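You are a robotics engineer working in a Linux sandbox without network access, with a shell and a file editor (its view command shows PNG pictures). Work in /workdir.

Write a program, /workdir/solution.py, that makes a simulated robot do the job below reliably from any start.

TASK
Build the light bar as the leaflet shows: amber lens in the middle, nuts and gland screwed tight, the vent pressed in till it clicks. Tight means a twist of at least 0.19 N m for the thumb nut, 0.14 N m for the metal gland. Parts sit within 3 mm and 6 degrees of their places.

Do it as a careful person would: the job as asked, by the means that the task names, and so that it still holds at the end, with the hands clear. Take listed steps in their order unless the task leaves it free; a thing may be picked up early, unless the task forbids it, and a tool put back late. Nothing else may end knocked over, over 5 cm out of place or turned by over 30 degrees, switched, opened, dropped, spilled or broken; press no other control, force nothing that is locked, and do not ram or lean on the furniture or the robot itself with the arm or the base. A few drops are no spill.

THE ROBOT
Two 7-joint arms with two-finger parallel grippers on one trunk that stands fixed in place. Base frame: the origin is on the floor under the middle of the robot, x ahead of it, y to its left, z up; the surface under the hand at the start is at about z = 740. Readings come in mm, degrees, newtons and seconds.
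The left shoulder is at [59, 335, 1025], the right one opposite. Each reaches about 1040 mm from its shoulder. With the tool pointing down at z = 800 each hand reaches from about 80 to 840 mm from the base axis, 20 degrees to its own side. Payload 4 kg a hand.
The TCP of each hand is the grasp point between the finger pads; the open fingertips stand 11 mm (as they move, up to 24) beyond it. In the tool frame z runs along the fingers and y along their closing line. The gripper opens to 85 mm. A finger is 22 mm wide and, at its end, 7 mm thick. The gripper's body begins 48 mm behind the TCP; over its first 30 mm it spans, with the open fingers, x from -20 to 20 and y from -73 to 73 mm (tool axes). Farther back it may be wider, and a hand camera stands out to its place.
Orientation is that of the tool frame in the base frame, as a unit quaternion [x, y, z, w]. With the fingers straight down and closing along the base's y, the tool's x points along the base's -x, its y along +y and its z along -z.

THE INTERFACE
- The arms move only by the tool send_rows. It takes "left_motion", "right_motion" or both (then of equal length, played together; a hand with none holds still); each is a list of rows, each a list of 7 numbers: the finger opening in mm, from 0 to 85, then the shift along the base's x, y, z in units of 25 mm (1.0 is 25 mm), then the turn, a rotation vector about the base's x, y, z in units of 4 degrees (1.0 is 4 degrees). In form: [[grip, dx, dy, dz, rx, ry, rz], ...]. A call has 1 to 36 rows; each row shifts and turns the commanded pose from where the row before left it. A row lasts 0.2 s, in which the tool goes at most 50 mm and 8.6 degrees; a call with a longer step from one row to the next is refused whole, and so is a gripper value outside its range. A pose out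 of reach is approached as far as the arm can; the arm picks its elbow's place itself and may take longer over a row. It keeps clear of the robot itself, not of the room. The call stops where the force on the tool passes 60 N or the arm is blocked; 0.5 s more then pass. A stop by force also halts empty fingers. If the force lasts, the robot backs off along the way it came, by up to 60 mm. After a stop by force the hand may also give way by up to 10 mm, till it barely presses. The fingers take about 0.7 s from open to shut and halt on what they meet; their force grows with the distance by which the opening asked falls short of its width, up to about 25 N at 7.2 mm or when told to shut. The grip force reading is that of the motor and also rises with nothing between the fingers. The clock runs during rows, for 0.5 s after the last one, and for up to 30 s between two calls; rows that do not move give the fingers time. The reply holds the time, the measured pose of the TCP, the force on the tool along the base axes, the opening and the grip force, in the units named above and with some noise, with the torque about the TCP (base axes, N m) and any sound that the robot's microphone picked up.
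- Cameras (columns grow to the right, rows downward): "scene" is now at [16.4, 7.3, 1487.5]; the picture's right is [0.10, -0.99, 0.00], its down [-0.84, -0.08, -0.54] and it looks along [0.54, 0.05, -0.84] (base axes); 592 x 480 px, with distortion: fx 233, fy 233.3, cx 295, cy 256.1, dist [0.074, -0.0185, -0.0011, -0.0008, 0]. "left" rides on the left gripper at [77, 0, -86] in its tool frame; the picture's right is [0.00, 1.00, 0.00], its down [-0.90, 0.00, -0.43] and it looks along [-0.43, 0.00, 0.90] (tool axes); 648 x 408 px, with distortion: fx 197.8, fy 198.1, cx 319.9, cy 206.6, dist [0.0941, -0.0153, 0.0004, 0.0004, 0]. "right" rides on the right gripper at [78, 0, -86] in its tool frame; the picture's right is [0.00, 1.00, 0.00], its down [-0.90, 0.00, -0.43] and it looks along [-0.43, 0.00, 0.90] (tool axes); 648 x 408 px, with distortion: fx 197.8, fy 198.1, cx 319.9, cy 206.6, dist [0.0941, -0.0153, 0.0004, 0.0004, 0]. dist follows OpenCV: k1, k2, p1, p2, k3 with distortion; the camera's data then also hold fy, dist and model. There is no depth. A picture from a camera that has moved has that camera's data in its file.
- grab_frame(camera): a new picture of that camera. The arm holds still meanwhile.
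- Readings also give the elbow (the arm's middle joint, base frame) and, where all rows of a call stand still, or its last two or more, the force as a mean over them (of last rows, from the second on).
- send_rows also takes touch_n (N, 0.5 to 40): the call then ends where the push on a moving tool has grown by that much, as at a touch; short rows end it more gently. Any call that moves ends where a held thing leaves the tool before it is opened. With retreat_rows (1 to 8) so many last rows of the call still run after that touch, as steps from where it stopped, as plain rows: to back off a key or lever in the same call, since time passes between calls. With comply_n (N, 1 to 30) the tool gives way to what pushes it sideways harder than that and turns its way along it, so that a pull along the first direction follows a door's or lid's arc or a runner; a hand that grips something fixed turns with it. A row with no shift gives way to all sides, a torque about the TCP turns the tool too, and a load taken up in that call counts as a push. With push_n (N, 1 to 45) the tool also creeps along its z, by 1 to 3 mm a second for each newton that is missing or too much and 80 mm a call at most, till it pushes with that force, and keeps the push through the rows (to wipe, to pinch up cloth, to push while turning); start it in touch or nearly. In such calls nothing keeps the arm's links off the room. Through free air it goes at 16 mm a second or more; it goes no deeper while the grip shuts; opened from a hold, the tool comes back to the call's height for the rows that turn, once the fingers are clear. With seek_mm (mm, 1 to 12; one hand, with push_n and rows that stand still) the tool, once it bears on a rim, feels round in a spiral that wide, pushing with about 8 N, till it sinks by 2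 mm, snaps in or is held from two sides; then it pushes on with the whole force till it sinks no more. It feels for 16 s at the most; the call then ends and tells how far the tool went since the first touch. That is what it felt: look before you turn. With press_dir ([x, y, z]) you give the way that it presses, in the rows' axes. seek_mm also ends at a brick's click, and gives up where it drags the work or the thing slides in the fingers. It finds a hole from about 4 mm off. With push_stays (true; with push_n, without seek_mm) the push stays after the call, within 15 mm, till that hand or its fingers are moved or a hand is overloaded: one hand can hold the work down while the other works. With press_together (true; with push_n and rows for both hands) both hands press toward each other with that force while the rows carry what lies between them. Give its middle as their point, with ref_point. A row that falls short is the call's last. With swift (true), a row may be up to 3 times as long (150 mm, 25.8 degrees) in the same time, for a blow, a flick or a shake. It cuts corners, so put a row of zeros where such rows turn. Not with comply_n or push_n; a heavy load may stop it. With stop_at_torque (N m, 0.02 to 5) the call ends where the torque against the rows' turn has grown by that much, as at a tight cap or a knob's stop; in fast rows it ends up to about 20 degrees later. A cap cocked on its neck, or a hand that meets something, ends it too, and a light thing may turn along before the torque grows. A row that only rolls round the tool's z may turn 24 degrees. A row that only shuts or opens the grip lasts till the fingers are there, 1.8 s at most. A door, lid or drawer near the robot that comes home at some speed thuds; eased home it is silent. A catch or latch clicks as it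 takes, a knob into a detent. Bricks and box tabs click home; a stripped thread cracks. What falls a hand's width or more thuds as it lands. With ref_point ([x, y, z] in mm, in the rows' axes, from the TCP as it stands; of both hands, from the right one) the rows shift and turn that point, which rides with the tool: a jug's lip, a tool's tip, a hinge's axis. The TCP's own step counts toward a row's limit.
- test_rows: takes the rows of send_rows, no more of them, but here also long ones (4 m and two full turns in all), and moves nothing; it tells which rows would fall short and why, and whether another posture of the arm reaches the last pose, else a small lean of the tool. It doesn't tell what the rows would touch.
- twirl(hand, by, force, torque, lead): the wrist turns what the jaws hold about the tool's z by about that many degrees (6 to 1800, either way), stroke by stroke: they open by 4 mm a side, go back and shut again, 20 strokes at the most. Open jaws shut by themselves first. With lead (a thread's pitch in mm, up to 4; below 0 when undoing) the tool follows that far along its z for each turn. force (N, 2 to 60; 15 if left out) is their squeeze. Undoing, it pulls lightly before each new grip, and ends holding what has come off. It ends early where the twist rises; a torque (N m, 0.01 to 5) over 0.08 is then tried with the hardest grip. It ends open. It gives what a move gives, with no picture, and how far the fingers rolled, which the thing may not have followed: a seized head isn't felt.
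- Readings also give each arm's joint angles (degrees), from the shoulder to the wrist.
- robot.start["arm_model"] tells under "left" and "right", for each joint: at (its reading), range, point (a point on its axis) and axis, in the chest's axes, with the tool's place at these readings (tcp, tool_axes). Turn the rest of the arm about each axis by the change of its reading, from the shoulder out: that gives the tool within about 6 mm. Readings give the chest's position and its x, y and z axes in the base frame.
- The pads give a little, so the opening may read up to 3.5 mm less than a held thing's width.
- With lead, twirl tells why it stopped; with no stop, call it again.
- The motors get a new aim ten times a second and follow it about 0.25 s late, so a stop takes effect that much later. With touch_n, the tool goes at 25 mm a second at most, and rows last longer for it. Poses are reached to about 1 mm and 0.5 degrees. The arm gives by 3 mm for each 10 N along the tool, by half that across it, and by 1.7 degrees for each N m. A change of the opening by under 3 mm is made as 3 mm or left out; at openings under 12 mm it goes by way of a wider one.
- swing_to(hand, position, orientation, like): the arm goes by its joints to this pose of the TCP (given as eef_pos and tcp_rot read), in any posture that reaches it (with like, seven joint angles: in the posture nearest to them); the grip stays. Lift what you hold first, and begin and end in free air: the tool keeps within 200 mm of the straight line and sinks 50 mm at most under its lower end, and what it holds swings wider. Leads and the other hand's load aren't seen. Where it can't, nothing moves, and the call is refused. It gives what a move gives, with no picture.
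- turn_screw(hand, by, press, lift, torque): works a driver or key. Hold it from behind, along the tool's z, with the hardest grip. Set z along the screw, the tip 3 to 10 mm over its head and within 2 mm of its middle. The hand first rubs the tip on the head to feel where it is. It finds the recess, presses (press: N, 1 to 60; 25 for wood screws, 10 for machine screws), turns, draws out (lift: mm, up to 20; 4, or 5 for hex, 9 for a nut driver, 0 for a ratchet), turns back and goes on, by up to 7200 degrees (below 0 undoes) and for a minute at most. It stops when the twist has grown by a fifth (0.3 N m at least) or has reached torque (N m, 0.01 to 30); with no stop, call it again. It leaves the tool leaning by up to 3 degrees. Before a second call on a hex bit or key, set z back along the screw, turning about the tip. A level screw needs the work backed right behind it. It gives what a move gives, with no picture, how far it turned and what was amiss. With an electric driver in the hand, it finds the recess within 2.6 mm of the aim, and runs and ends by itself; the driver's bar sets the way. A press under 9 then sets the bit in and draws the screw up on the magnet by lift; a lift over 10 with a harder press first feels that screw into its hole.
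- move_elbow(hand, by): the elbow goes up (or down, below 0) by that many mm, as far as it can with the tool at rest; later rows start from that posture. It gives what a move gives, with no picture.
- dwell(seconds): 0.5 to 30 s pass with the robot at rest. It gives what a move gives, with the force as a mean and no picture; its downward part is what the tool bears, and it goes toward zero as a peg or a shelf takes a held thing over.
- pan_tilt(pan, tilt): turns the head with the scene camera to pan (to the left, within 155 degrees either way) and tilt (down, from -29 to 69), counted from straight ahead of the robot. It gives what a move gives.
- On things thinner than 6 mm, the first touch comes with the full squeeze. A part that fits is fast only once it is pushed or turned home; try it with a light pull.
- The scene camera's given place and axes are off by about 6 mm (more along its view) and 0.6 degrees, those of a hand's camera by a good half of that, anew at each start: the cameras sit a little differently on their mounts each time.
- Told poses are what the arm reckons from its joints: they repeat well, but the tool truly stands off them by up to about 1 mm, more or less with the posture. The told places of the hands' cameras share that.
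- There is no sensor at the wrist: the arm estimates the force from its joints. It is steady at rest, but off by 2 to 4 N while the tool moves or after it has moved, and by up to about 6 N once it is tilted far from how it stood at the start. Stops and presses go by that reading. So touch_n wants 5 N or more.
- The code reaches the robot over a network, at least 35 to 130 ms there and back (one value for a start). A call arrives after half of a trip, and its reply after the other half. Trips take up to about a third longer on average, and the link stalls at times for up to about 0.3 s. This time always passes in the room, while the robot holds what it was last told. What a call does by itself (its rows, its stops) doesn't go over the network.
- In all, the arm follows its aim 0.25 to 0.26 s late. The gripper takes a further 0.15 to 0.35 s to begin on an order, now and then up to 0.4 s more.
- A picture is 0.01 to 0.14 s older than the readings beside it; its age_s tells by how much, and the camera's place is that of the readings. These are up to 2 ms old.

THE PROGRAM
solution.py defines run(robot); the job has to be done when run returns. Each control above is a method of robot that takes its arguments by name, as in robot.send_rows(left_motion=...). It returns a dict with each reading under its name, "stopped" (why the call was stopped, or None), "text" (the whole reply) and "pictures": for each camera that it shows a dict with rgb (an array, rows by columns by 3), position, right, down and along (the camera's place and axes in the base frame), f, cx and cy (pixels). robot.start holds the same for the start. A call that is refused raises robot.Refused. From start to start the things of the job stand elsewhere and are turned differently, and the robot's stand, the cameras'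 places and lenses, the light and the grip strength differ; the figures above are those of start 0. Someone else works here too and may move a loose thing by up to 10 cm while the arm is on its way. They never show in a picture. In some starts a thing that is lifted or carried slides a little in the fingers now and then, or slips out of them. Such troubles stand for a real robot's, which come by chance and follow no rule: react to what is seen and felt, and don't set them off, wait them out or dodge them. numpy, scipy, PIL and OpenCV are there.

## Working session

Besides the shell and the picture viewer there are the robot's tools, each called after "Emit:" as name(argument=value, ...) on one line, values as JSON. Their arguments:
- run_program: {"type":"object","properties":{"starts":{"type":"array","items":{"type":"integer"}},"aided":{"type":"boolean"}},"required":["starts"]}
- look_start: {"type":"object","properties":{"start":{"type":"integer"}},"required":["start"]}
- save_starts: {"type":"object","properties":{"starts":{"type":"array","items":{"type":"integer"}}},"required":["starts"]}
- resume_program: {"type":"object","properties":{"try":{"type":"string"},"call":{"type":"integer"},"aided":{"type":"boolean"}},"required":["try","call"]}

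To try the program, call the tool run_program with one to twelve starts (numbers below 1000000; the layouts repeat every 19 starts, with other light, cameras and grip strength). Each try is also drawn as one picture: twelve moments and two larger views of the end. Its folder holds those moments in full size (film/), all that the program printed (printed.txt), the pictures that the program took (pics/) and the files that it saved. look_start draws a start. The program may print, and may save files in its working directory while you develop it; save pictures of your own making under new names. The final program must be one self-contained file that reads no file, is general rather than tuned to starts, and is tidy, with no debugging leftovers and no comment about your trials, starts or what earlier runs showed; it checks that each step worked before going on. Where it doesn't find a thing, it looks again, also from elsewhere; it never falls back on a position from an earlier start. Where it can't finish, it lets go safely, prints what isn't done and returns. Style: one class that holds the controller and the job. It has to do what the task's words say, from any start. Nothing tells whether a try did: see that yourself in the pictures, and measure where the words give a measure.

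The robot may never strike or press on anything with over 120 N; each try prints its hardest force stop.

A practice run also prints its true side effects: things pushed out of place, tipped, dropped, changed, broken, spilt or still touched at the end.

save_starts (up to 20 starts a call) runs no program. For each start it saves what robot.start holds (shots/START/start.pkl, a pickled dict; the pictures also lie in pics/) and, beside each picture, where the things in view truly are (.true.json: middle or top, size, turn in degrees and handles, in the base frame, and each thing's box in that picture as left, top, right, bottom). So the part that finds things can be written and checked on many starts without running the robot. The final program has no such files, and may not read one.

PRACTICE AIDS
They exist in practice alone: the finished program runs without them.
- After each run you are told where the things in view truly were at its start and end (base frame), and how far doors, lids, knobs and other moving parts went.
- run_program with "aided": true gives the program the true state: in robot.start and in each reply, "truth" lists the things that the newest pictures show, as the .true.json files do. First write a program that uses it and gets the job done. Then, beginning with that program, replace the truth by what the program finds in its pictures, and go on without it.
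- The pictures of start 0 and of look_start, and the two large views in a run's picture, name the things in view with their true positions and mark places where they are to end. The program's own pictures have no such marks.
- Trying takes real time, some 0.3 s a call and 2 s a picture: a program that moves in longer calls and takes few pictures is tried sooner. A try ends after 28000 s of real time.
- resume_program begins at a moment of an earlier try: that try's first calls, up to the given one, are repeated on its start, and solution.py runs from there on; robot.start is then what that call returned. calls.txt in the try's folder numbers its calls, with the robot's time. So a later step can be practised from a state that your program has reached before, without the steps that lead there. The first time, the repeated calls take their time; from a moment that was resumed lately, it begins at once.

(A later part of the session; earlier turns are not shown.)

```bash
mkdir -p /workdir/dev; cd /workdir; cat > dev/core.py <<'E'
from types import SimpleNamespace as Item

import cv2
import numpy as np
from scipy import ndimage
from scipy.optimize import least_squares
from scipy.spatial.transform import Rotation

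UP = np.array([0., 0., 1.])
LENS_AT = np.array([77., 0., -86.])
SHOULDER = {'left': np.array([59., 335., 1025.]), 'right': np.array([59., -335., 1025.])}


def turn(axis, degrees):
    return Rotation.from_rotvec(np.radians(degrees) * np.asarray(axis, float)).as_matrix()


def rz(degrees):
    return turn(UP, degrees)


def spin(vector):
    return Rotation.from_rotvec(np.radians(vector)).as_matrix()


def angles(matrix):
    return np.degrees(Rotation.from_matrix(matrix).as_rotvec())


def wrap(angle, period=360.):
    return (angle + period / 2) % period - period / 2


def tool(yaw, lean=0.):
    """Fingers down, camera on the side that yaw points to; lean swings the fingers toward that side."""
    return rz(yaw) @ np.diag([1., -1., -1.]) @ turn([0, 1, 0], lean)


def heading(rot):
    return np.degrees(np.arctan2(rot[0, 1], -rot[1, 1]))


def tip_reach(opening):
    """How far the fingertips stand beyond the TCP."""
    return np.sqrt(57.15 ** 2 - (opening / 2 - 5) ** 2) - 32.3


def project(view, points):
    points = np.asarray(points, float)
    local = (points - view.pos) @ view.rot.T
    depth = np.maximum(local[..., 2], 1e-3)
    x, y = local[..., 0] / depth, local[..., 1] / depth
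    r2 = x * x + y * y
    hidden = (depth < 1) | (r2 > 3.6)
    k1, k2, p1, p2, k3 = view.dist
    gain = 1 + r2 * (k1 + r2 * (k2 + r2 * k3))
    pixels = np.stack([view.f * (x * gain + 2 * p1 * x * y + p2 * (r2 + 2 * x * x)) + view.cx,
                       view.fy * (y * gain + p1 * (r2 + 2 * y * y) + 2 * p2 * x * y) + view.cy], -1)
    pixels[hidden] = -1e4
    return pixels


def remount(view, error):
    """The view as seen from a camera that is shifted and turned on its mount."""
    return Item(**{**vars(view), 'pos': view.pos + view.rot.T @ error[:3], 'rot': spin(error[3:6]).T @ view.rot})


def ring(radius, z, tint, at=(0, 0), count=None, wall=0):
    """A round edge: tint weighs the colours so that they rise outward; wall is 1 where a wall hangs from its outside."""
    phase = np.linspace(0, 2 * np.pi, count or max(16, int(radius * 3)), endpoint=False)
    out = np.c_[np.cos(phase), np.sin(phase), 0 * phase]
    return Item(points=np.array([*at, z]) + radius * out, normals=out, tint=tint, wall=wall)


def frame(length, width, z, tint, corner=3., step=2., wall=0, at=(0, 0)):
    """A rectangular edge, like ring."""
    points, normals = [], []
    for axis, (half, side) in enumerate(((length / 2, width / 2), (width / 2, length / 2))):
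        along = np.linspace(corner - side, side - corner, max(3, int(2 * (side - corner) / step)))
        for sign in (1, -1):
            out = np.eye(3)[axis] * sign
            points.append(np.array([*at, z]) + half * out + along[:, None] * np.eye(3)[1 - axis])
            normals.append(np.tile(out, (len(along), 1)))
    return Item(points=np.vstack(points), normals=np.vstack(normals), tint=tint, wall=wall)


def find_edges(view, edge, pos, rot, reach, least=3.):
    """Looks across a model edge for the colour step that belongs to it."""
    points, normals = edge.points @ rot.T + pos, edge.normals @ rot.T
    pixels = project(view, points)
    along = project(view, points + .1 * np.cross(rot[:, 2], normals)) - pixels
    across = along[:, ::-1] * [1, -1] / (np.linalg.norm(along, axis=1, keepdims=True) + 1e-12)
    across *= np.sign(np.sum((project(view, points + .1 * normals) - pixels) * across, 1))[:, None]
    steps = np.arange(-reach - 2, reach + 2.01, .25)
    where = (pixels[:, None] + across[:, None] * steps[None, :, None]).astype(np.float32)
    colours = cv2.remap(view.rgb, where[..., 0], where[..., 1], cv2.INTER_CUBIC, borderMode=cv2.BORDER_REPLICATE)
    slopes = ndimage.gaussian_filter1d(ndimage.uniform_filter1d(colours, 1, axis=0), 3., axis=1, order=1, mode='nearest') * 4
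    slope = np.linalg.norm(slopes, axis=2) / 1.7 if edge.tint is None else slopes @ np.array(edge.tint, float)
    best = np.argmax(slope[:, 8:-8], 1) + 8
    before, peak, after = (slope[np.arange(len(best)), best + k] for k in (-1, 0, 1))
    shift = steps[best] + .125 * np.clip((before - after) / np.minimum(before - 2 * peak + after, -1e-9), -2, 2)
    seen = np.all((pixels > 5) & (pixels < np.array(view.rgb.shape[1::-1]) - 6), 1)
    seen &= np.sum((view.pos - points) * normals, 1) * edge.wall < 6
    if view.fingers is not None:
        spot = np.clip(pixels, 0, np.array(view.rgb.shape[1::-1]) - 1).astype(int)
        seen &= ~view.fingers[spot[:, 1], spot[:, 0]]
    good = seen & (peak > least) & (peak >= np.maximum(before, after))
    return Item(view=view, points=edge.points[good], pixels=(pixels + across * shift[:, None])[good],
                across=across[good], tried=seen.sum())


def misfit(found, pos, rot, view=None):
    return np.sum((project(view or found.view, found.points @ rot.T + pos) - found.pixels) * found.across, 1)


def fit(views, model, pos, rot, slack, reaches=(4, 2, 1.5), least=3.):
    """Fits a model's edges to the views. slack: how far it may stand from pos and rot, along and about its own axes."""
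    slack, pos, x = np.array(slack, float), np.array(pos, float), np.zeros(6)

    def pose(x):
        return pos + rot @ x[:3], rot @ spin(x[3:])

    for reach in reaches:
        found = [find_edges(view, edge, *pose(x), reach, least) for view in views for edge in model]

        def errors(x):
            place = pose(x)
            return np.concatenate([misfit(f, *place) for f in found] + [x / slack])

        answer = least_squares(errors, x, loss='cauchy', f_scale=max(.5, reach / 4), max_nfev=25, xtol=1e-4, ftol=1e-4)
        x = answer.x
    hits = np.sum(np.abs(answer.fun[:-6]) < .8)
    pos, rot = pose(x)
    return Item(pos=pos, rot=rot, yaw=np.degrees(np.arctan2(rot[1, 0], rot[0, 0])), hits=hits,
                share=hits / max(1, sum(f.tried for f in found)))


def rectify(view, middle, rot, size, res):
    """The picture as it lies on the plane through middle that is spanned by rot's first two axes."""
    a, b = ((np.arange(int(s / res)) - (int(s / res) - 1) / 2) * res for s in size)
    points = np.asarray(middle) + a[None, :, None] * rot[:, 0] + b[:, None, None] * rot[:, 1]
    where = project(view, points).astype(np.float32)
    image = cv2.remap(view.rgb, where[..., 0], where[..., 1], cv2.INTER_LINEAR)
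    free = np.ones(view.rgb.shape[:2], np.uint8) if view.fingers is None else (~view.fingers).astype(np.uint8)
    valid = cv2.remap(free, where[..., 0], where[..., 1], cv2.INTER_NEAREST) > 0
    return image, valid, points


RED, BLUE, GREEN = np.array([1., -1, 0]), np.array([0., 0, 1]), np.array([0., 1, 0])
STUDS = [(a * 124.85, b * 28.) for a in (1, -1) for b in (1, -1)]
MODEL = {
    'gasket': [frame(281.7, 84., 4, -RED, 8, 4, 1), frame(193.2, 49.4, 4, RED, 3, 4, -1)]
    + [ring(3.05, 4, RED, at) for at in STUDS],
    'module': [frame(38.1, 38.1, 9.2, -BLUE, 4, 2, 1), ring(9.9, 9.2, BLUE)]
    + [ring(1.9, 9.2, BLUE, (a, a)) for a in (14, -14)],
    'driver': [frame(31.3, 20.3, 22.4, (-1, 0, 0), 2, 1.5), frame(35.6, 26.6, 22, (1, 0, -1), 3, 2, 1)],
    'flood': [ring(19., 14.3, -BLUE, wall=1)],
    'amber': [ring(19., 14.3, (-1, 0, 1), wall=1)],
    'cup': [ring(19., 24.8, None, wall=1)],
    'nut': [ring(12., 18.8, GREEN, wall=1)],
    'vent': [ring(9.6, 16., (-1, 0, 1), count=40, wall=1)],
    'hood': [frame(281.7, 84., 5, GREEN, 8, 4, 1)] + [ring(3.1, 5, GREEN, at) for at in STUDS],
}
E
cat > dev/exp.py <<'E'
import pickle
class X:
    def __init__(s,robot):
        s.r=robot; s.st=dict(robot.start); s.log=[]
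        s.opening={h:min(85.,s.st[h+'_grip_width']) for h in SHOULDER}
        s.aim={h:(s.pos(h),s.rot(h)) for h in SHOULDER}
        s.mount={'left':np.array([3.06,.56,-1.76,-.21,.32,.03]),'right':np.array([-.94,5.54,1.91,.17,.09,-.04])}
    def call(s,name,**k):
        o=getattr(s.r,name)(**k); s.st.update(o); s.last=o; return o
    def pos(s,h): return np.array(s.st[h+'_eef_pos'],float)
    def rot(s,h): return Rotation.from_quat(s.st[h+'_tcp_rot']).as_matrix()
    def az(s,h,p): return np.degrees(np.arctan2(p[1]-SHOULDER[h][1],p[0]-SHOULDER[h][0]))
    def sync(s,h): s.aim[h]=(s.pos(h),s.rot(h))
    def move(s,h,p=None,R=None,grip=None,step=40,ang=8,hold=0,gain=0,**k):
        if grip is not None: s.opening[h]=grip
        p0,R0=s.aim[h]
        p=p0 if p is None else np.array(p,float); R=R0 if R is None else R
        p0=p0+gain*(s.pos(h)-p0); R0=spin(gain*angles(s.rot(h)@R0.T))@R0
        dy=wrap(heading(R)-heading(R0))
        j=s.st[h+'_joint angles'][6]*(-1 if h=='left' else 1)+dy-(s.az(h,p)-s.az(h,p0))
        if abs(j)>185: dy-=360*np.sign(j)
        w=angles(rz(-dy)@R@R0.T); d=p-p0
        n=int(max(1,np.ceil(np.linalg.norm(d)/step),np.ceil((np.linalg.norm(w)+abs(dy))/ang)))
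        Rs=[rz(dy*i/n)@spin(w*i/n) for i in range(n+1)]
        g=float(s.opening[h])
        rows=[[g,*map(float,d/n/25),*map(float,angles(Rs[i+1]@Rs[i].T)/4)] for i in range(n)]+[[g,0,0,0,0,0,0]]*hold
        s.aim[h]=(p,R)
        for i in range(0,len(rows),36):
            o=s.call('send_rows',**{h+'_motion':rows[i:i+36]},**k)
            if o['stopped']:
                if 'as much as was asked' not in o['stopped']: print('STOP',o['stopped'])
                s.sync(h); break
        return o
    def err(s,h): return np.r_[s.pos(h)-s.aim[h][0],angles(s.rot(h)@s.aim[h][1].T)].round(2)
    def still(s,h,n=3,**k): return s.call('send_rows',**{h+'_motion':[[float(s.opening[h]),0,0,0,0,0,0]]*n},**k)
    def grip(s,h,g): s.opening[h]=g; return s.still(h,1)
    def look(s,h,tag=''):
        p=s.call('grab_frame',camera=h)['pictures'][h]
        u,_,vt=np.linalg.svd(np.array([p['right'],p['down'],p['along']]))
        v=Item(rgb=p['rgb'].astype(np.float32),pos=np.array(p['position']),rot=u@vt,f=p['f'],fy=p['fy'],cx=p['cx'],cy=p['cy'],dist=p['dist'],fingers=None)
        v=remount(v,s.mount[h])
        s.log.append(dict(tag=tag,cam=h,view={**vars(v),'rgb':p['rgb']},st={k:x for k,x in s.st.items() if k not in('pictures','arm_model')}))
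        return v
    def brief(s,h,tag=''):
        t=s.st; print(tag,t[h+'_eef_pos'],'F',t[h+'_force'],'T',t[h+'_wrist_torque'],'w',t[h+'_grip_width'],t[h+'_grip_force'],s.extra())
    def extra(s): return [l for l in s.last['text'].split('\n') if not l.startswith(('left','right','clock','chest','head','stopped in row'))] or ''
    def truth(s,name): return [t for t in s.st['truth'] if name in t['name']]
    def tr(s,name): print('   truth',[(t['centre'],t['yaw'],t['tilt']) for t in s.truth(name)])
    def dump(s): pickle.dump(s.log,open('log.pkl','wb'))
np.set_printoptions(suppress=True,linewidth=170,precision=2)
E
cat > dev/e1.py <<'E'
def run(robot):
    b=X(robot); h='left'; T=739.8
    b.move('right',[400,-560,1000],tool(90))
    B=np.array([541.34,13.12,763.4]); by=-91.66
    def do(kind,name,near,yaw,width,tipz,x,seat,clear,off=(0,0)):
        for attempt in range(3):
            t=min(b.truth(name),key=lambda t:np.hypot(*(np.array(t['centre'][:2])-near)))
            c=np.array([*t['centre'][:2],T])-[.3,1.3,0]
            y=(wrap(t['yaw']+yaw+90,180)-90) if yaw is not None else -60
            b.move(h,c+[0,0,130]-tool(y)@LENS_AT*[1,1,0],tool(y),grip=width+14)
            b.move(h,c+[0,0,75]-tool(y)@LENS_AT*[1,1,0],tool(y),hold=1)
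            f=fit([b.look(h,kind+' above')],MODEL[kind],c,rz(t['yaw']),[5,5,.1,.01,.01,5 if yaw is not None else .01])
            print(kind,'found',f.pos,round(f.yaw,2),round(f.share,2))
            if yaw is not None: y+=wrap(f.yaw+yaw-y,180)
            g=f.pos+[0,0,tipz+tip_reach(width)]
            b.move(h,g+[0,0,40],tool(y)); b.move(h,g+[0,0,3],gain=1); b.move(h,g,gain=.7)
            b.grip(h,width-9); b.brief(h,'grip')
            rel=b.rot(h).T@(f.pos-b.pos(h)); relR=b.rot(h).T@f.rot
            f0=fit([b.look(h,kind+' held')],MODEL[kind],f.pos,f.rot,[5,5,.1,.01,.01,5 if yaw is not None else .01])
            print('held',f0.pos,round(f0.yaw,2),round(f0.share,2),b.rot(h).T@(f0.pos-b.pos(h)))
            b.move(h,g+[0,0,85])
            if b.st[h+'_grip_width']>width-3: break
            b.look(h,'lost'); b.tr(name)
        tgt=B+rz(by)@[x,0,seat]+[*off,0]
        R=tool(by)
        b.move(h,tgt+[0,0,70]-R@rel,R)
        b.move(h,tgt+[0,0,clear+4]-R@rel,R,gain=1,hold=1)
        f=fit([b.look(h,kind+' over')],MODEL[kind],b.pos(h)+b.rot(h)@rel,b.rot(h)@relR,[5,5,.1,.01,.01,5 if yaw is not None else .01])
        print('over',f.pos,round(f.yaw,2),round(f.share,2),b.rot(h).T@(f.pos-b.pos(h)),b.st[h+'_grip_width'])
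        rel=b.rot(h).T@(f.pos-b.pos(h))
        f0=b.st[h+'_force'][2]
        for z in np.arange(clear+2.5,-3,-1.5):
            b.move(h,tgt+[0,0,z]-R@rel,R,gain=.7 if z>clear-1 else 0,hold=2)
            print('  z',round(z,1),b.err(h),b.st[h+'_force'])
            if b.st[h+'_force'][2]-f0>6: break
        b.look(h,kind+' down')
        b.grip(h,width+8); b.sync(h); b.move(h,b.pos(h)+[0,0,60]); b.look(h,kind+' done'); b.tr(name)
    try:
        do('driver','driver',(710,231),0,26.6,7,-104.3,0,8)
        do('module','module',(573,434),0,38,1.5,-57.1,0,8)
        do('module','module',(475,490),0,38,1.5,-9.9,0,8,(.7,0))
        do('module','module',(360,303),0,38,1.5,37.3,0,8,(0,.7))
    finally: b.dump()
E
cat dev/core.py dev/exp.py dev/e1.py > solution.py
```

```text
(no output)
```

Emit:
run_program(starts=[0], aided=true)

```text
start 0: the program ran to its end; ended at 121 s after 99 calls; force stops 0; side effects: none; picture: runs/008_start0/film.png
truly, at the start (base frame, mm): finned lamp base middle [542.0, 15.0, 759.0], turned -92.0 degrees; potted driver middle [710.0, 231.0, 751.0], turned 23.0 degrees; led module middle [573.0, 434.0, 744.0], turned -170.0 degrees; reflector cup middle [637.0, 341.0, 752.0], turned -138.0 degrees; flood lens middle [558.0, 344.0, 749.0], turned -5.0 degrees; led module middle [475.0, 490.0, 744.0], turned 105.0 degrees; reflector cup middle [445.0, 236.0, 752.0], turned 176.0 degrees; amber lens middle [398.0, 379.0, 749.0], turned -50.0 degrees; led module middle [360.0, 303.0, 744.0], turned -23.0 degrees; reflector cup middle [636.0, 168.0, 752.0], turned -6.0 degrees; flood lens middle [642.0, 231.0, 749.0], turned 12.0 degrees; lamp gasket middle [411.0, -29.0, 754.0], turned -84.0 degrees; lamp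 hood middle [686.0, -15.0, 761.0], turned -90.0 degrees; thumb nut middle [618.0, -224.0, 749.0], turned -94.0 degrees; thumb nut middle [717.0, -226.0, 749.0], turned -122.0 degrees; thumb nut middle [317.0, -128.0, 749.0], turned 158.0 degrees
truly, at the end (base frame, mm): finned lamp base middle [542.0, 15.0, 759.0], turned -92.0 degrees; potted driver middle [545.0, 119.0, 775.0], turned 88.0 degrees; led module middle [544.0, 72.0, 768.0], turned -92.0 degrees; reflector cup middle [637.0, 341.0, 752.0], turned -138.0 degrees; flood lens middle [558.0, 344.0, 749.0], turned -5.0 degrees; led module middle [543.0, 25.0, 768.0], turned 88.0 degrees; reflector cup middle [445.0, 236.0, 752.0], turned 176.0 degrees; amber lens middle [398.0, 379.0, 749.0], turned -50.0 degrees; led module middle [541.0, -22.0, 768.0], turned -92.0 degrees; reflector cup middle [636.0, 168.0, 752.0], turned -6.0 degrees; flood lens middle [642.0, 231.0, 749.0], turned 12.0 degrees; lamp gasket middle [411.0, -29.0, 754.0], turned -84.0 degrees; lamp hood middle [686.0, -15.0, 761.0], turned -90.0 degrees; thumb nut middle [618.0, -224.0, 749.0], turned -94.0 degrees; thumb nut middle [717.0, -226.0, 749.0], turned -122.0 degrees; thumb nut middle [317.0, -128.0, 749.0], turned 158.0 degrees
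2 25.4 ]
over [542.26  70.12 775.01] -91.21 0.89 [ 1.38  0.27 25.39] 38.1
  z 10.5 [ 0.59 -0.07  0.31 -0.   -0.16  0.2 ] [-0.3, 0.7, -0.5]
  z 9.0 [-0.41 -0.17 -0.19 -0.   -0.16 -0.28] [1.1, 1.1, -0.2]
  z 7.5 [ 0.29  0.03  0.01 -0.08  0.41 -0.28] [0.5, 0.2, 0.4]
  z 6.0 [ 0.39  0.23  0.71 -0.08  0.41 -0.28] [0.7, 0.8, 0.5]
  z 4.5 [ 0.29 -0.17  0.11 -0.08  0.41 -0.28] [1.2, 1.1, 0.9]
  z 3.0 [ 0.39 -0.07  0.51 -0.08  0.41 -0.28] [0.2, 1.1, -0.1]
  z 1.5 [ 0.39 -0.07 -0.19 -0.08  0.41 -0.28] [-0.5, 0.8, 0.7]
  z 0.0 [ 0.29 -0.07  0.91 -0.08  0.41 -0.28] [-0.6, 0.9, 1.2]
  z -1.5 [ 0.39 -0.17  2.41 -0.08  0.24 -0.28] [-1.9, 1.4, 4.3]
   truth [([544.0, 72.0, 768.0], -92.0, 0), ([475.0, 490.0, 744.0], 105.0, 0), ([360.0, 303.0, 744.0], -23.0, 0)]
module found [474.39 488.89 739.82] 104.92 1.0
grip [475.4, 488.0, 763.7] F [0.0, 0.2, -0.7] T [-0.09, -0.01, 0.11] w 38.1 18.9 
held [474.34 488.7  739.81] 104.79 0.92 [-0.88  0.85 23.89]
over [540.96  20.36 774.71] 89.25 0.44 [ 1.05  1.14 23.89] 38.1
  z 10.5 [-0.2   0.07 -0.29  0.16  0.16 -0.12] [0.1, 1.0, -0.3]
  z 9.0 [-0.2   0.07  1.21 -0.09 -0.4  -0.12] [-0.5, 1.0, 1.9]
  z 7.5 [-1.   -0.83 -0.79 -0.32  0.33  0.36] [-0.9, -0.7, 0.5]
  z 6.0 [-0.8  -1.03 -0.29 -0.16  0.33  0.36] [-1.0, -0.5, 1.1]
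  z 4.5 [-1.   -1.13  0.41 -0.16  0.16  0.36] [-1.0, -1.6, 2.2]
  z 3.0 [-1.1  -1.23  1.91 -0.24  0.08  0.36] [-1.6, -1.2, 3.8]
  z 1.5 [-1.1  -1.23  3.31 -0.16  0.    0.36] [-3.0, -0.6, 7.3]
   truth [([544.0, 72.0, 768.0], -92.0, 0), ([543.0, 25.0, 768.0], 88.0, 0), ([360.0, 303.0, 744.0], -23.0, 0)]
module found [359.46 302.12 739.81] -23.17 1.0
grip [359.4, 301.8, 764.9] F [-0.5, 1.8, -0.2] T [-0.27, -0.08, 0.13] w 38.1 23.9 
held [358.68 300.89 739.8 ] -23.9 0.92 [-0.47  1.   25.11]
over [539.77 -23.65 775.29] -92.05 0.75 [ 0.66  0.61 25.11] 38.1
  z 10.5 [-0.59  0.02 -0.01 -0.16 -0.16  0.2 ] [-0.1, 0.9, -0.8]
  z 9.0 [ 0.21  0.12  0.49 -0.16 -0.16  0.2 ] [0.2, 0.0, -0.1]
  z 7.5 [ 0.51 -0.08  0.09  0.25  0.4  -0.28] [1.3, 0.9, 0.1]
  z 6.0 [ 0.51 -0.08 -0.71  0.25  0.4  -0.28] [0.3, -0.3, 0.3]
  z 4.5 [ 0.41 -0.18  0.09  0.25  0.4  -0.28] [-0.1, -0.5, 0.9]
  z 3.0 [ 0.31 -0.48 -0.91  0.25  0.4  -0.28] [0.5, 1.7, 0.0]
  z 1.5 [ 0.21 -0.28 -0.11  0.25  0.4  -0.28] [0.5, 1.1, 0.5]
  z 0.0 [ 0.31 -0.48  0.59  0.25  0.4  -0.28] [0.4, 0.9, 1.7]
  z -1.5 [ 0.31 -0.48  2.09  0.09  0.4  -0.28] [-0.7, 1.5, 4.4]
   truth [([544.0, 72.0, 768.0], -92.0, 0), ([543.0, 25.0, 768.0], 88.0, 0), ([541.0, -22.0, 768.0], -92.0, 0)]
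```

```bash
cd /workdir; d=$(ls -d runs/* | tail -1); cat $d/printed.txt | head -40
```

```text
driver found [709.79 229.84 739.8 ] 22.66 0.98
grip [710.8, 230.2, 771.8] F [0.0, 1.6, 0.4] T [-0.24, 0.0, 0.03] w 26.9 21.4 
held [710.89 229.49 738.21] 22.83 0.97 [ 0.32 -0.66 33.59]
over [544.16 116.03 774.78] 88.15 0.86 [ 1.32  0.35 32.01] 26.9
  z 10.5 [ 0.45  0.12 -0.21  0.24 -0.08 -0.12] [0.3, 0.5, 0.3]
  z 9.0 [-0.35  0.42  0.29 -0.24 -0.08  0.36] [0.5, 0.3, -0.8]
  z 7.5 [-0.45 -0.48 -0.51  0.16 -0.   -0.12] [1.2, 1.4, 0.1]
  z 6.0 [-0.25 -0.48 -0.11  0.16 -0.   -0.12] [0.0, 0.3, 0.0]
  z 4.5 [ 0.05 -0.28  0.39  0.16 -0.   -0.12] [0.5, 0.8, 0.4]
  z 3.0 [-0.15 -0.08 -0.51  0.16 -0.   -0.12] [0.7, 0.9, 0.6]
  z 1.5 [-0.15 -0.18 -0.11  0.08 -0.08 -0.12] [0.7, 0.7, 1.6]
  z 0.0 [-0.15 -0.18  0.19  0.16 -0.   -0.12] [0.5, 0.6, 2.2]
  z -1.5 [-0.05 -0.18  1.69  0.33  0.16 -0.12] [0.1, 0.3, 4.9]
   truth [([545.0, 119.0, 775.0], 88.0, 0)]
module found [572.49 432.51 739.82] -169.65 0.98
grip [573.2, 432.6, 765.2] F [0.0, 0.9, 0.4] T [-0.23, 0.04, 0.17] w 38.1 20.6 
held [572.46 431.8  739.8 ] -169.34 0.92 [ 0.78 -0.72 25.4 ]
over [542.26  70.12 775.01] -91.21 0.89 [ 1.38  0.27 25.39] 38.1
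  z 10.5 [ 0.59 -0.07  0.31 -0.   -0.16  0.2 ] [-0.3, 0.7, -0.5]
  z 9.0 [-0.41 -0.17 -0.19 -0.   -0.16 -0.28] [1.1, 1.1, -0.2]
  z 7.5 [ 0.29  0.03  0.01 -0.08  0.41 -0.28] [0.5, 0.2, 0.4]
  z 6.0 [ 0.39  0.23  0.71 -0.08  0.41 -0.28] [0.7, 0.8, 0.5]
  z 4.5 [ 0.29 -0.17  0.11 -0.08  0.41 -0.28] [1.2, 1.1, 0.9]
  z 3.0 [ 0.39 -0.07  0.51 -0.08  0.41 -0.28] [0.2, 1.1, -0.1]
  z 1.5 [ 0.39 -0.07 -0.19 -0.08  0.41 -0.28] [-0.5, 0.8, 0.7]
  z 0.0 [ 0.29 -0.07  0.91 -0.08  0.41 -0.28] [-0.6, 0.9, 1.2]
  z -1.5 [ 0.39 -0.17  2.41 -0.08  0.24 -0.28] [-1.9, 1.4, 4.3]
   truth [([544.0, 72.0, 768.0], -92.0, 0), ([475.0, 490.0, 744.0], 105.0, 0), ([360.0, 303.0, 744.0], -23.0, 0)]
module found [474.39 488.89 739.82] 104.92 1.0
grip [475.4, 488.0, 763.7] F [0.0, 0.2, -0.7] T [-0.09, -0.01, 0.11] w 38.1 18.9 
held [474.34 488.7  739.81] 104.79 0.92 [-0.88  0.85 23.89]
over [540.96  20.36 774.71] 89.25 0.44 [ 1.05  1.14 23.89] 38.1
  z 10.5 [-0.2   0.07 -0.29  0.16  0.16 -0.12] [0.1, 1.0, -0.3]
  z 9.0 [-0.2   0.07  1.21 -0.09 -0.4  -0.12] [-0.5, 1.0, 1.9]
  z 7.5 [-1.   -0.83 -0.79 -0.32  0.33  0.36] [-0.9, -0.7, 0.5]
  z 6.0 [-0.8  -1.03 -0.29 -0.16  0.33  0.36] [-1.0, -0.5, 1.1]
  z 4.5 [-1.   -1.13  0.41 -0.16  0.16  0.36] [-1.0, -1.6, 2.2]
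  z 3.0 [-1.1  -1.23  1.91 -0.24  0.08  0.36] [-1.6, -1.2, 3.8]
  z 1.5 [-1.1  -1.23  3.31 -0.16  0.    0.36] [-3.0, -0.6, 7.3]
   truth [([544.0, 72.0, 768.0], -92.0, 0), ([543.0, 25.0, 768.0], 88.0, 0), ([360.0, 303.0, 744.0], -23.0, 0)]
```

```bash
cd /workdir; python3 - <<'E'
s=open('dev/e1.py').read()
s=s.replace("    b.move('right',[400,-560,1000],tool(90))\n","")
a=s.index("        do('driver'"); e=s.index("    finally")
s=s[:a]+"""        do('cup','cup',(637,341),None,38,15,-57.1,3,7)
        do('cup','cup',(445,236),None,38,15,-9.9,3,7,(1.2,0))
        do('cup','cup',(636,168),None,38,15,37.3,3,7,(0,1.2))
        do('flood','flood',(558,344),None,38,7,-57.1,22,7)
        do('amber','amber',(398,379),None,38,7,-9.9,22,7,(1.2,0))
        do('flood','flood',(642,231),None,38,7,37.3,22,7,(0,1.2))
"""+s[e:]
s=s.replace("np.arange(clear+2.5,-3,-1.5)","np.arange(clear+2.5,-8,-1.5)").replace("b.move(h,g+[0,0,85])","b.move(h,g+[0,0,95])").replace("else -60","else (-90 if near[1]==168 else 0 if near[1]!=231 else -90)").replace("[5,5,.1,.01,.01,5 if yaw is not None else .01]","[5,5,.01,.01,.01,5 if yaw is not None else .01]")
s=s.replace("print('  z',round(z,1),b.err(h),b.st[h+'_force'])","print('  z',round(z,1),b.err(h)[:3],b.st[h+'_force']) if b.st[h+'_force'][2]-f0>1.5 else 0")
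open('dev/e2.py','w').write(s)
E
cat dev/core.py dev/exp.py dev/e2.py > solution.py; tail -2 runs/008_start0/calls.txt
```

```text
98 120.5 s send_rows
99 120.5 s grab_frame
```

Emit:
resume_program(try="008_start0", call=99, aided=true)

```text
start 0: the program ran to its end; ended at 285 s after 153 calls; force stops 0; side effects: none; picture: runs/009_start0/film.png
truly, at the start (base frame, mm): finned lamp base middle [542.0, 15.0, 759.0], turned -92.0 degrees; potted driver middle [710.0, 231.0, 751.0], turned 23.0 degrees; led module middle [573.0, 434.0, 744.0], turned -170.0 degrees; reflector cup middle [637.0, 341.0, 752.0], turned -138.0 degrees; flood lens middle [558.0, 344.0, 749.0], turned -5.0 degrees; led module middle [475.0, 490.0, 744.0], turned 105.0 degrees; reflector cup middle [445.0, 236.0, 752.0], turned 176.0 degrees; amber lens middle [398.0, 379.0, 749.0], turned -50.0 degrees; led module middle [360.0, 303.0, 744.0], turned -23.0 degrees; reflector cup middle [636.0, 168.0, 752.0], turned -6.0 degrees; flood lens middle [642.0, 231.0, 749.0], turned 12.0 degrees; lamp gasket middle [411.0, -29.0, 754.0], turned -84.0 degrees; lamp hood middle [686.0, -15.0, 761.0], turned -90.0 degrees; thumb nut middle [618.0, -224.0, 749.0], turned -94.0 degrees; thumb nut middle [717.0, -226.0, 749.0], turned -122.0 degrees; thumb nut middle [317.0, -128.0, 749.0], turned 158.0 degrees
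truly, at the end (base frame, mm): finned lamp base middle [542.0, 15.0, 759.0], turned -92.0 degrees; potted driver middle [545.0, 119.0, 775.0], turned 88.0 degrees; led module middle [544.0, 72.0, 768.0], turned -92.0 degrees; reflector cup middle [544.0, 71.0, 778.0], turned 134.0 degrees; flood lens middle [545.0, 71.0, 794.0], turned -97.0 degrees; led module middle [543.0, 25.0, 768.0], turned 88.0 degrees; reflector cup middle [543.0, 25.0, 778.0], turned 83.0 degrees; amber lens middle [544.0, 25.0, 794.0], turned -142.0 degrees; led module middle [542.0, -22.0, 768.0], turned -92.0 degrees; reflector cup middle [542.0, -22.0, 778.0], turned -8.0 degrees; flood lens middle [542.0, -22.0, 794.0], turned 11.0 degrees; lamp gasket middle [411.0, -29.0, 754.0], turned -84.0 degrees; lamp hood middle [686.0, -15.0, 761.0], turned -90.0 degrees; thumb nut middle [618.0, -224.0, 749.0], turned -94.0 degrees; thumb nut middle [717.0, -226.0, 749.0], turned -122.0 degrees; thumb nut middle [317.0, -128.0, 749.0], turned 158.0 degrees
.0, 236.0, 752.0], 176.0, 0), ([636.0, 168.0, 752.0], -6.0, 0)]
cup found [445.03 236.32 739.8 ] 176.0 0.37
grip [445.7, 235.8, 778.3] F [0.4, 1.9, 0.3] T [-0.41, 0.04, 0.11] w 38.1 24.7 
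held [447.45 234.53 739.8 ] 176.0 0.46 [ 1.83  1.19 38.5 ]
over [542.08  21.35 777.79] 84.49 0.71 [ 0.77  1.32 38.5 ] 38.1
  z 3.5 [-0.57  0.15  1.8 ] [-2.3, 1.5, 3.0]
  z 2.0 [-0.57 -0.05  3.2 ] [-3.4, 2.2, 6.0]
   truth [([544.0, 72.0, 778.0], 134.0, 0), ([543.0, 25.0, 778.0], 84.0, 0), ([636.0, 168.0, 752.0], -6.0, 0)]
cup found [632.56 165.87 739.8 ] -6.0 0.37
grip [632.4, 166.0, 777.8] F [-0.6, -0.5, -0.2] T [-0.03, -0.12, 0.2] w 37.6 24.5 
held [630.86 165.93 739.8 ] -6.0 0.6 [ 0.18  1.54 38.  ]
over [538.37 -23.03 778.1 ] -7.78 0.69 [-0.19  1.39 38.  ] 37.6
  z 3.5 [ 0.36 -0.41  1.5 ] [-0.7, 1.2, 2.6]
  z -2.5 [-0.34 -0.41  1.8 ] [-0.9, 1.8, 1.9]
  z -4.0 [-0.34 -0.61  3.2 ] [-1.3, 2.1, 3.5]
  z -5.5 [-0.34 -0.51  4.7 ] [-1.6, 1.4, 4.7]
  z -7.0 [-0.34 -0.61  6.1 ] [-2.3, 1.8, 7.8]
   truth [([544.0, 72.0, 778.0], 134.0, 0), ([543.0, 25.0, 778.0], 84.0, 0), ([542.0, -22.0, 778.0], -9.0, 0)]
flood found [557.75 342.74 739.8 ] -5.0 1.0
grip [558.0, 342.4, 770.6] F [0.1, 0.2, -0.9] T [-0.1, -0.02, 0.11] w 37.6 24.0 
held [557.11 341.38 739.8 ] -5.0 0.6 [-1.02  0.95 30.8 ]
over [541.67  69.82 795.9 ] -96.8 0.49 [ 0.17  0.88 30.8 ] 37.6
  z -1.0 [ 0.32 -0.14  0.4 ] [-1.1, 0.1, 1.4]
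  z -2.5 [ 0.62 -0.24  1.6 ] [-1.5, 0.5, 4.1]
  z -4.0 [ 0.42 -0.44  3.  ] [-0.7, 0.7, 5.5]
  z -5.5 [ 0.62 -0.54  4.4 ] [-2.0, 1.5, 7.4]
   truth [([545.0, 71.0, 794.0], -97.0, 0), ([642.0, 231.0, 749.0], 12.0, 0)]
amber found [397.77 377.53 739.8 ] -50.0 1.0
grip [397.5, 377.4, 770.4] F [0.6, 1.9, 0.6] T [-0.25, 0.07, 0.1] w 38.1 23.8 
held [398.18 376.52 739.8 ] -50.0 0.66 [ 0.56  0.81 30.6 ]
over [541.46  21.39 796.8 ] -141.34 0.74 [ 1.51  0.96 30.61] 38.1
  z -2.5 [-0.23 -0.09  1.69] [-1.6, 1.2, 2.9]
  z -4.0 [-0.23 -0.09  3.19] [-2.2, 1.4, 4.4]
  z -5.5 [-0.13 -0.09  4.69] [-3.1, 2.1, 7.8]
   truth [([544.0, 25.0, 794.0], -142.0, 0)]
flood found [642.3 229.8 739.8] 12.0 1.0
grip [642.0, 230.1, 769.3] F [-0.5, 0.1, -0.5] T [-0.12, -0.04, 0.04] w 37.1 25.1 
held [641.53 229.76 739.8 ] 12.0 0.71 [ 0.17  0.47 29.5 ]
over [540.   -23.01 796.5 ] 10.86 0.63 [ 0.12  0.77 29.5 ] 37.1
  z -2.5 [ 0.17 -0.23  1.8 ] [0.1, 0.2, 3.5]
  z -4.0 [ 0.67 -0.43  3.1 ] [-0.8, 0.7, 4.0]
  z -5.5 [ 0.47 -0.53  4.4 ] [-1.0, 1.7, 7.1]
   truth [([545.0, 71.0, 794.0], -97.0, 0), ([542.0, -22.0, 794.0], 11.0, 0)]
```

```bash
cd /workdir; cat > dev/e3.py <<'E'
def run(robot):
    b=X(robot); h='left'; T=739.8
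    B=np.array([541.34,13.12,763.4]); by=-91.66
    try:
        c=np.array([410.74,-29.93,751.6]); y=-84.
        R=tool(y)
        b.move(h,[450,0,870],R,grip=85)
        b.move(h,c+[0,0,60],R,hold=1)
        f=fit([b.look(h,'gasket above')],MODEL['gasket'],c,rz(y),[5,5,.01,.01,.01,5]); print(f.pos,f.yaw,f.share)
        c=f.pos; R=tool(f.yaw)
        for off in (-1.6,-.8,0,.8,1.6):
            p=c+R[:,1]*off
            b.move(h,p+[0,0,22],R); b.move(h,p+[0,0,19],gain=.7); b.move(h,p+[0,0,17],gain=.7); e=b.err(h)
            b.move(h,p+[0,0,9],step=1.5,touch_n=5,hold=1); print(off,'y',((b.pos(h)-c)@R[:,1]).round(2),e,b.last['stopped'] is not None); b.brief(h)
            v=b.look(h,'try'); f=fit([v],MODEL['gasket'],c,rz(y),[5,5,.01,.01,.01,5]); print('   ',f.pos,round(f.yaw,2),round(f.share,2))
            c=f.pos
            b.move(h,b.pos(h)+[0,0,14])
        p=c; b.move(h,p+[0,0,19],gain=.7); b.move(h,p+[0,0,17],gain=.7);b.move(h,p+[0,0,10],step=1.5,touch_n=5,hold=1); b.brief(h,'down')
        b.grip(h,76); b.brief(h,'grip'); b.look(h,'held')
        b.move(h,p+[0,0,95]); b.brief(h,'lift')
        f=fit([b.look(h,'lifted')],MODEL['gasket'],c+[0,0,85],rz(y),[5,5,3,3,3,5],(8,4,2,1.5)); print('   ',f.pos,angles(rz(-y)@f.rot),round(f.share,2)); b.tr('gasket')
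    finally: b.dump()
E
cat dev/core.py dev/exp.py dev/e3.py > solution.py; tail -1 runs/009_start0/calls.txt
```

```text
252 285.1 s grab_frame
```

Emit:
resume_program(try="009_start0", call=252, aided=true)

```text
start 0: the program ran to its end; ended at 317 s after 40 calls; force stops 0; side effects: lb gasket is still touched; picture: runs/010_start0/film.png
truly, at the start (base frame, mm): finned lamp base middle [542.0, 15.0, 759.0], turned -92.0 degrees; potted driver middle [710.0, 231.0, 751.0], turned 23.0 degrees; led module middle [573.0, 434.0, 744.0], turned -170.0 degrees; reflector cup middle [637.0, 341.0, 752.0], turned -138.0 degrees; flood lens middle [558.0, 344.0, 749.0], turned -5.0 degrees; led module middle [475.0, 490.0, 744.0], turned 105.0 degrees; reflector cup middle [445.0, 236.0, 752.0], turned 176.0 degrees; amber lens middle [398.0, 379.0, 749.0], turned -50.0 degrees; led module middle [360.0, 303.0, 744.0], turned -23.0 degrees; reflector cup middle [636.0, 168.0, 752.0], turned -6.0 degrees; flood lens middle [642.0, 231.0, 749.0], turned 12.0 degrees; lamp gasket middle [411.0, -29.0, 754.0], turned -84.0 degrees; lamp hood middle [686.0, -15.0, 761.0], turned -90.0 degrees; thumb nut middle [618.0, -224.0, 749.0], turned -94.0 degrees; thumb nut middle [717.0, -226.0, 749.0], turned -122.0 degrees; thumb nut middle [317.0, -128.0, 749.0], turned 158.0 degrees
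truly, at the end (base frame, mm): finned lamp base middle [542.0, 15.0, 759.0], turned -92.0 degrees; potted driver middle [545.0, 119.0, 775.0], turned 88.0 degrees; led module middle [544.0, 72.0, 768.0], turned -92.0 degrees; reflector cup middle [544.0, 71.0, 778.0], turned 131.0 degrees; flood lens middle [545.0, 71.0, 794.0], turned -97.0 degrees; led module middle [543.0, 25.0, 768.0], turned 88.0 degrees; reflector cup middle [543.0, 25.0, 778.0], turned 85.0 degrees; amber lens middle [544.0, 25.0, 794.0], turned -142.0 degrees; led module middle [541.0, -22.0, 768.0], turned -92.0 degrees; reflector cup middle [542.0, -22.0, 778.0], turned -10.0 degrees; flood lens middle [542.0, -22.0, 794.0], turned 10.0 degrees; lamp gasket middle [410.0, -28.0, 839.0], turned -84.0 degrees; lamp hood middle [686.0, -15.0, 761.0], turned -90.0 degrees; thumb nut middle [618.0, -224.0, 749.0], turned -94.0 degrees; thumb nut middle [717.0, -226.0, 749.0], turned -122.0 degrees; thumb nut middle [317.0, -128.0, 749.0], turned 158.0 degrees
[410.78 -29.51 751.6 ] -84.00920206670175 1.0
-1.6 y -1.93 [ 0.43 -0.86 -0.1   0.01 -0.16 -0.15] True
 [412.8, -30.3, 766.3] F [0.1, 1.1, 0.8] T [-0.17, 0.14, 0.27] w 85.1 0.5 
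    [410.61 -29.52 751.6 ] -84.0 0.57
-0.8 y -1.37 [ 0.1   0.04  0.6  -0.02  0.32 -0.15] False
 [412.0, -29.7, 761.1] F [-0.7, 1.7, -0.2] T [-0.33, -0.06, 0.25] w 85.1 0.2 
    [410.72 -29.51 751.6 ] -84.0 0.57
0 y -0.41 [ 0.28 -0.19  0.5   0.01 -0.16 -0.15] False
 [411.1, -29.2, 761.1] F [-0.1, 0.8, 0.9] T [-0.21, 0.01, 0.19] w 85.1 0.1 
    [410.94 -29.49 751.6 ] -83.98 0.58
0.8 y 0.87 [-0.24 -0.03  0.4   0.01 -0.16  0.33] False
 [410.1, -29.9, 760.8] F [-0.6, 1.4, -0.1] T [-0.31, -0.04, 0.07] w 85.1 0.0 
    [410.2  -29.57 751.6 ] -83.86 0.57
1.6 y 0.14 [ 0.39 -0.16  0.    0.01 -0.16 -0.15] True
 [410.1, -29.9, 765.4] F [0.0, 1.2, -0.4] T [-0.18, -0.04, 0.15] w 85.1 0.3 
    [410.16 -29.57 751.6 ] -83.71 0.59
down [409.9, -29.9, 761.7] F [0.0, 0.8, 0.0] T [-0.02, -0.03, 0.1] w 85.1 0.0 
grip [410.0, -29.8, 762.1] F [-0.1, 1.5, -0.4] T [-0.11, -0.07, 0.08] w 84.0 24.8 
lift [410.0, -29.5, 846.9] F [-0.2, 0.6, -1.4] T [-0.13, -0.02, 0.11] w 84.0 24.7 
    [409.51 -29.65 836.09] [-0.09 -0.09  0.27] 0.57
   truth [([410.0, -28.0, 839.0], -84.0, 0)]
```

```bash
cd /workdir; cat > dev/e4.py <<'E'
def run(robot):
    b=X(robot); h='left'; T=739.8; b.opening[h]=76
    B=np.array([541.34,13.12,763.4]); by=-91.66
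    def place(h,kind,pos,rot,B,by,seat,width,top):
        rel=b.rot(h).T@(pos-b.pos(h)); relR=b.rot(h).T@rot
        tgt=B+rz(by)@[-31.2,0,seat]; R=rz(by)@relR.T
        b.move(h,tgt+[0,0,65]-R@rel,R); b.move(h,tgt+[0,0,top+5]-R@rel,R,gain=1,hold=1,step=15)
        f=fit([b.look(h,kind+' over')],MODEL[kind],b.pos(h)+b.rot(h)@rel,b.rot(h)@relR,[5,5,.01,.01,.01,3],least=2)
        print('over',f.pos,round(f.yaw,2),round(f.share,2),b.rot(h).T@(f.pos-b.pos(h)),rel,b.st[h+'_grip_width'])
        rel=b.rot(h).T@(f.pos-b.pos(h)); relR=b.rot(h).T@f.rot;  R=rz(by)@relR.T
        f0=b.st[h+'_force'][2]
        for z in np.arange(top+3.5,-5,-1.5):
            b.move(h,tgt+[0,0,z]-R@rel,R,gain=.5 if z>top-1 else 0,hold=2)
            print('  z',round(z,1),b.err(h),b.st[h+'_force'],b.st[h+'_wrist_torque'])
            if b.st[h+'_force'][2]-f0>6: break
        b.look(h,kind+' down')
        b.grip(h,min(85,width+10)); b.sync(h); b.move(h,b.pos(h)+[0,0,70],step=15); b.look(h,kind+' done'); b.tr(kind)
    try:
        place(h,'gasket',np.array([409.51,-29.65,836.4]),rz(-83.75),B,by,0,84,14.6)
        b.move(h,[400,560,1000],tool(-90))
        h='right'; T=739.1
        b.move(h,[620,-30,900],tool(90),grip=85); b.look(h); 
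        for k in range(2):
            t=b.truth('hood')[0]; c=np.array([*t['centre'][:2],T]); R=tool(t['yaw']+180)
            b.move(h,c+[0,0,90],R,hold=1); v=b.look(h,'hood above'); b.tr('hood')
        f=fit([v],MODEL['hood'],c,rz(t['yaw']),[5,5,.01,.01,.01,3],least=2); print(f.pos,f.yaw,f.share)
        R=tool(f.yaw+180); b.move(h,f.pos+[0,0,70],R,grip=72,hold=2); b.move(h,f.pos+[0,0,42],gain=.7,step=10,touch_n=8); b.brief(h,'down')
        b.grip(h,40); b.brief(h,'grip')
        f=fit([b.look(h,'hood held')],MODEL['hood'],f.pos,f.rot,[5,5,.01,.01,.01,3],least=2); print(f.pos,f.yaw,f.share)
        p0=b.pos(h); b.move(h,p0+[0,0,95]); b.brief(h,'lift')
        f=fit([b.look(h,'hood lifted')],MODEL['hood'],f.pos+b.pos(h)-p0,f.rot,[5,5,3,3,3,3],least=2); print(f.pos,angles(rz(90)@f.rot),f.share); b.tr('hood')
        place(h,'hood',f.pos,rz(f.yaw),np.array([540.68,14.66,763.0]),-91.6,4,56,10.6)
    finally: b.dump()
E
cat dev/core.py dev/exp.py dev/e4.py > solution.py; tail -1 runs/010_start0/calls.txt
```

```text
292 317.2 s grab_frame
```

Emit:
resume_program(try="010_start0", call=292, aided=true)

```text
start 0: the program ran to its end; ended at 372 s after 47 calls; force stops 0; side effects: none; picture: runs/011_start0/film.png
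truly, at the start (base frame, mm): finned lamp base middle [542.0, 15.0, 759.0], turned -92.0 degrees; potted driver middle [710.0, 231.0, 751.0], turned 23.0 degrees; led module middle [573.0, 434.0, 744.0], turned -170.0 degrees; reflector cup middle [637.0, 341.0, 752.0], turned -138.0 degrees; flood lens middle [558.0, 344.0, 749.0], turned -5.0 degrees; led module middle [475.0, 490.0, 744.0], turned 105.0 degrees; reflector cup middle [445.0, 236.0, 752.0], turned 176.0 degrees; amber lens middle [398.0, 379.0, 749.0], turned -50.0 degrees; led module middle [360.0, 303.0, 744.0], turned -23.0 degrees; reflector cup middle [636.0, 168.0, 752.0], turned -6.0 degrees; flood lens middle [642.0, 231.0, 749.0], turned 12.0 degrees; lamp gasket middle [411.0, -29.0, 754.0], turned -84.0 degrees; lamp hood middle [686.0, -15.0, 761.0], turned -90.0 degrees; thumb nut middle [618.0, -224.0, 749.0], turned -94.0 degrees; thumb nut middle [717.0, -226.0, 749.0], turned -122.0 degrees; thumb nut middle [317.0, -128.0, 749.0], turned 158.0 degrees
truly, at the end (base frame, mm): finned lamp base middle [542.0, 15.0, 759.0], turned -92.0 degrees; potted driver middle [545.0, 119.0, 775.0], turned 88.0 degrees; led module middle [544.0, 72.0, 768.0], turned -92.0 degrees; reflector cup middle [544.0, 71.0, 778.0], turned 131.0 degrees; flood lens middle [545.0, 71.0, 794.0], turned -97.0 degrees; led module middle [543.0, 25.0, 768.0], turned 88.0 degrees; reflector cup middle [543.0, 25.0, 778.0], turned 85.0 degrees; amber lens middle [544.0, 25.0, 794.0], turned -142.0 degrees; led module middle [541.0, -22.0, 768.0], turned -92.0 degrees; reflector cup middle [542.0, -22.0, 778.0], turned -10.0 degrees; flood lens middle [542.0, -22.0, 794.0], turned 10.0 degrees; lamp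 gasket middle [543.0, 45.0, 766.0], turned -92.0 degrees; lamp hood middle [542.0, 43.0, 799.0], turned -91.0 degrees; thumb nut middle [618.0, -224.0, 749.0], turned -94.0 degrees; thumb nut middle [717.0, -226.0, 749.0], turned -122.0 degrees; thumb nut middle [317.0, -128.0, 749.0], turned 158.0 degrees
1  783.1 ] -91.72 0.58 [-0.23  0.37 10.4 ] [-0.23  0.5  10.4 ] 84.0
  z 18.1 [-0.58 -0.29  0.7   0.01 -0.01 -0.06] [0.3, 0.5, -0.1] [-0.11, -0.01, 0.13]
  z 16.6 [-0.08 -0.49  0.6   0.01 -0.01 -0.06] [-1.0, 0.2, -0.2] [-0.15, -0.2, 0.19]
  z 15.1 [-0.18 -0.09  0.3   0.01 -0.01 -0.06] [-1.0, 1.2, 0.4] [-0.14, -0.28, 0.14]
  z 13.6 [ 0.02  0.01 -0.3   0.01 -0.01 -0.06] [-0.3, 0.7, -0.4] [-0.09, -0.13, 0.21]
  z 12.1 [-0.18 -0.19 -0.    0.01 -0.01 -0.06] [0.6, 0.1, -0.2] [0.02, 0.1, 0.17]
  z 10.6 [-0.28 -0.19  0.2  -0.07  0.07 -0.06] [-1.1, -0.2, 0.3] [0.02, -0.19, 0.22]
  z 9.1 [-0.28 -0.19  0.2   0.01 -0.01 -0.06] [-0.4, 0.6, -0.2] [-0.09, -0.04, 0.24]
  z 7.6 [ 0.02 -0.19 -0.1  -0.07  0.07 -0.06] [-0.3, 0.8, -1.0] [-0.16, -0.05, 0.21]
  z 6.1 [ 0.32  0.01 -0.2  -0.07  0.07 -0.06] [0.6, 1.0, -1.1] [-0.17, 0.09, 0.24]
  z 4.6 [-0.08 -0.19 -0.3   0.02  0.47 -0.06] [0.5, 0.4, 0.1] [-0.11, 0.01, 0.31]
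  z 3.1 [-0.08 -0.29 -0.2   0.02  0.47 -0.06] [-0.8, 0.8, 0.0] [-0.19, -0.16, 0.28]
  z 1.6 [ 0.02 -0.19  0.4   0.02  0.47 -0.06] [-0.4, 0.6, -0.7] [-0.07, -0.12, 0.24]
  z 0.1 [ 0.22 -0.29  1.6  -0.07  0.23 -0.06] [-2.2, 1.0, 3.9] [-0.04, -0.33, 0.25]
  z -1.4 [ 0.22 -0.29  3.    0.01  0.15 -0.06] [-3.0, 1.6, 5.8] [-0.03, -0.34, 0.22]
   truth [([543.0, 45.0, 766.0], -92.0, 0)]
   truth [([686.0, -15.0, 761.0], -90.0, 0)]
   truth [([686.0, -15.0, 761.0], -90.0, 0)]
[684.8  -14.24 739.1 ] -90.21897054268278 0.8078817733990148
down [684.1, -14.8, 780.5] F [0.5, -2.1, -0.2] T [0.43, -0.17, -0.01] w 72.0 0.1 
grip [684.5, -15.0, 781.3] F [-0.6, -2.8, 1.3] T [0.57, -0.42, -0.03] w 56.0 25.1 
[683.87 -13.59 739.1 ] -90.22111860891012 0.6627218934911243
lift [684.0, -15.2, 876.5] F [0.8, -1.3, -2.1] T [0.26, -0.13, 0.0] w 56.0 24.9 
[683.95 -13.95 834.93] [-0.37  1.03 -0.44] 0.6035502958579881
   truth [([684.0, -16.0, 857.0], -90.0, 0)]
over [541.05  47.02 782.73] -90.93 0.38 [ 2.81 -0.5  41.57] [ 1.25  0.06 41.57] 56.0
  z 14.1 [-0.47 -0.32 -0.87 -0.    0.    0.19] [-3.1, -1.0, -1.6] [0.26, -0.73, -0.12]
  z 12.6 [-0.37  0.18 -0.07 -0.    0.   -0.3 ] [-0.7, -0.4, -1.0] [0.12, -0.42, -0.1]
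  z 11.1 [-0.37  0.08  0.23 -0.08  0.08  0.19] [-1.2, -0.5, -1.7] [0.0, -0.41, -0.14]
  z 9.6 [-0.17  0.18  1.53 -0.17 -0.16  0.19] [0.0, 0.5, 0.3] [-0.08, -0.37, -0.14]
  z 8.1 [-0.27  0.18  3.03 -0.17 -0.16  0.19] [-1.4, -0.8, 3.2] [0.04, -0.38, -0.08]
  z 6.6 [-0.27  0.18  4.53 -0.   -0.16  0.19] [-2.5, 0.3, 6.8] [-0.12, -0.47, -0.15]
   truth [([542.0, 43.0, 799.0], -91.0, 0)]
```

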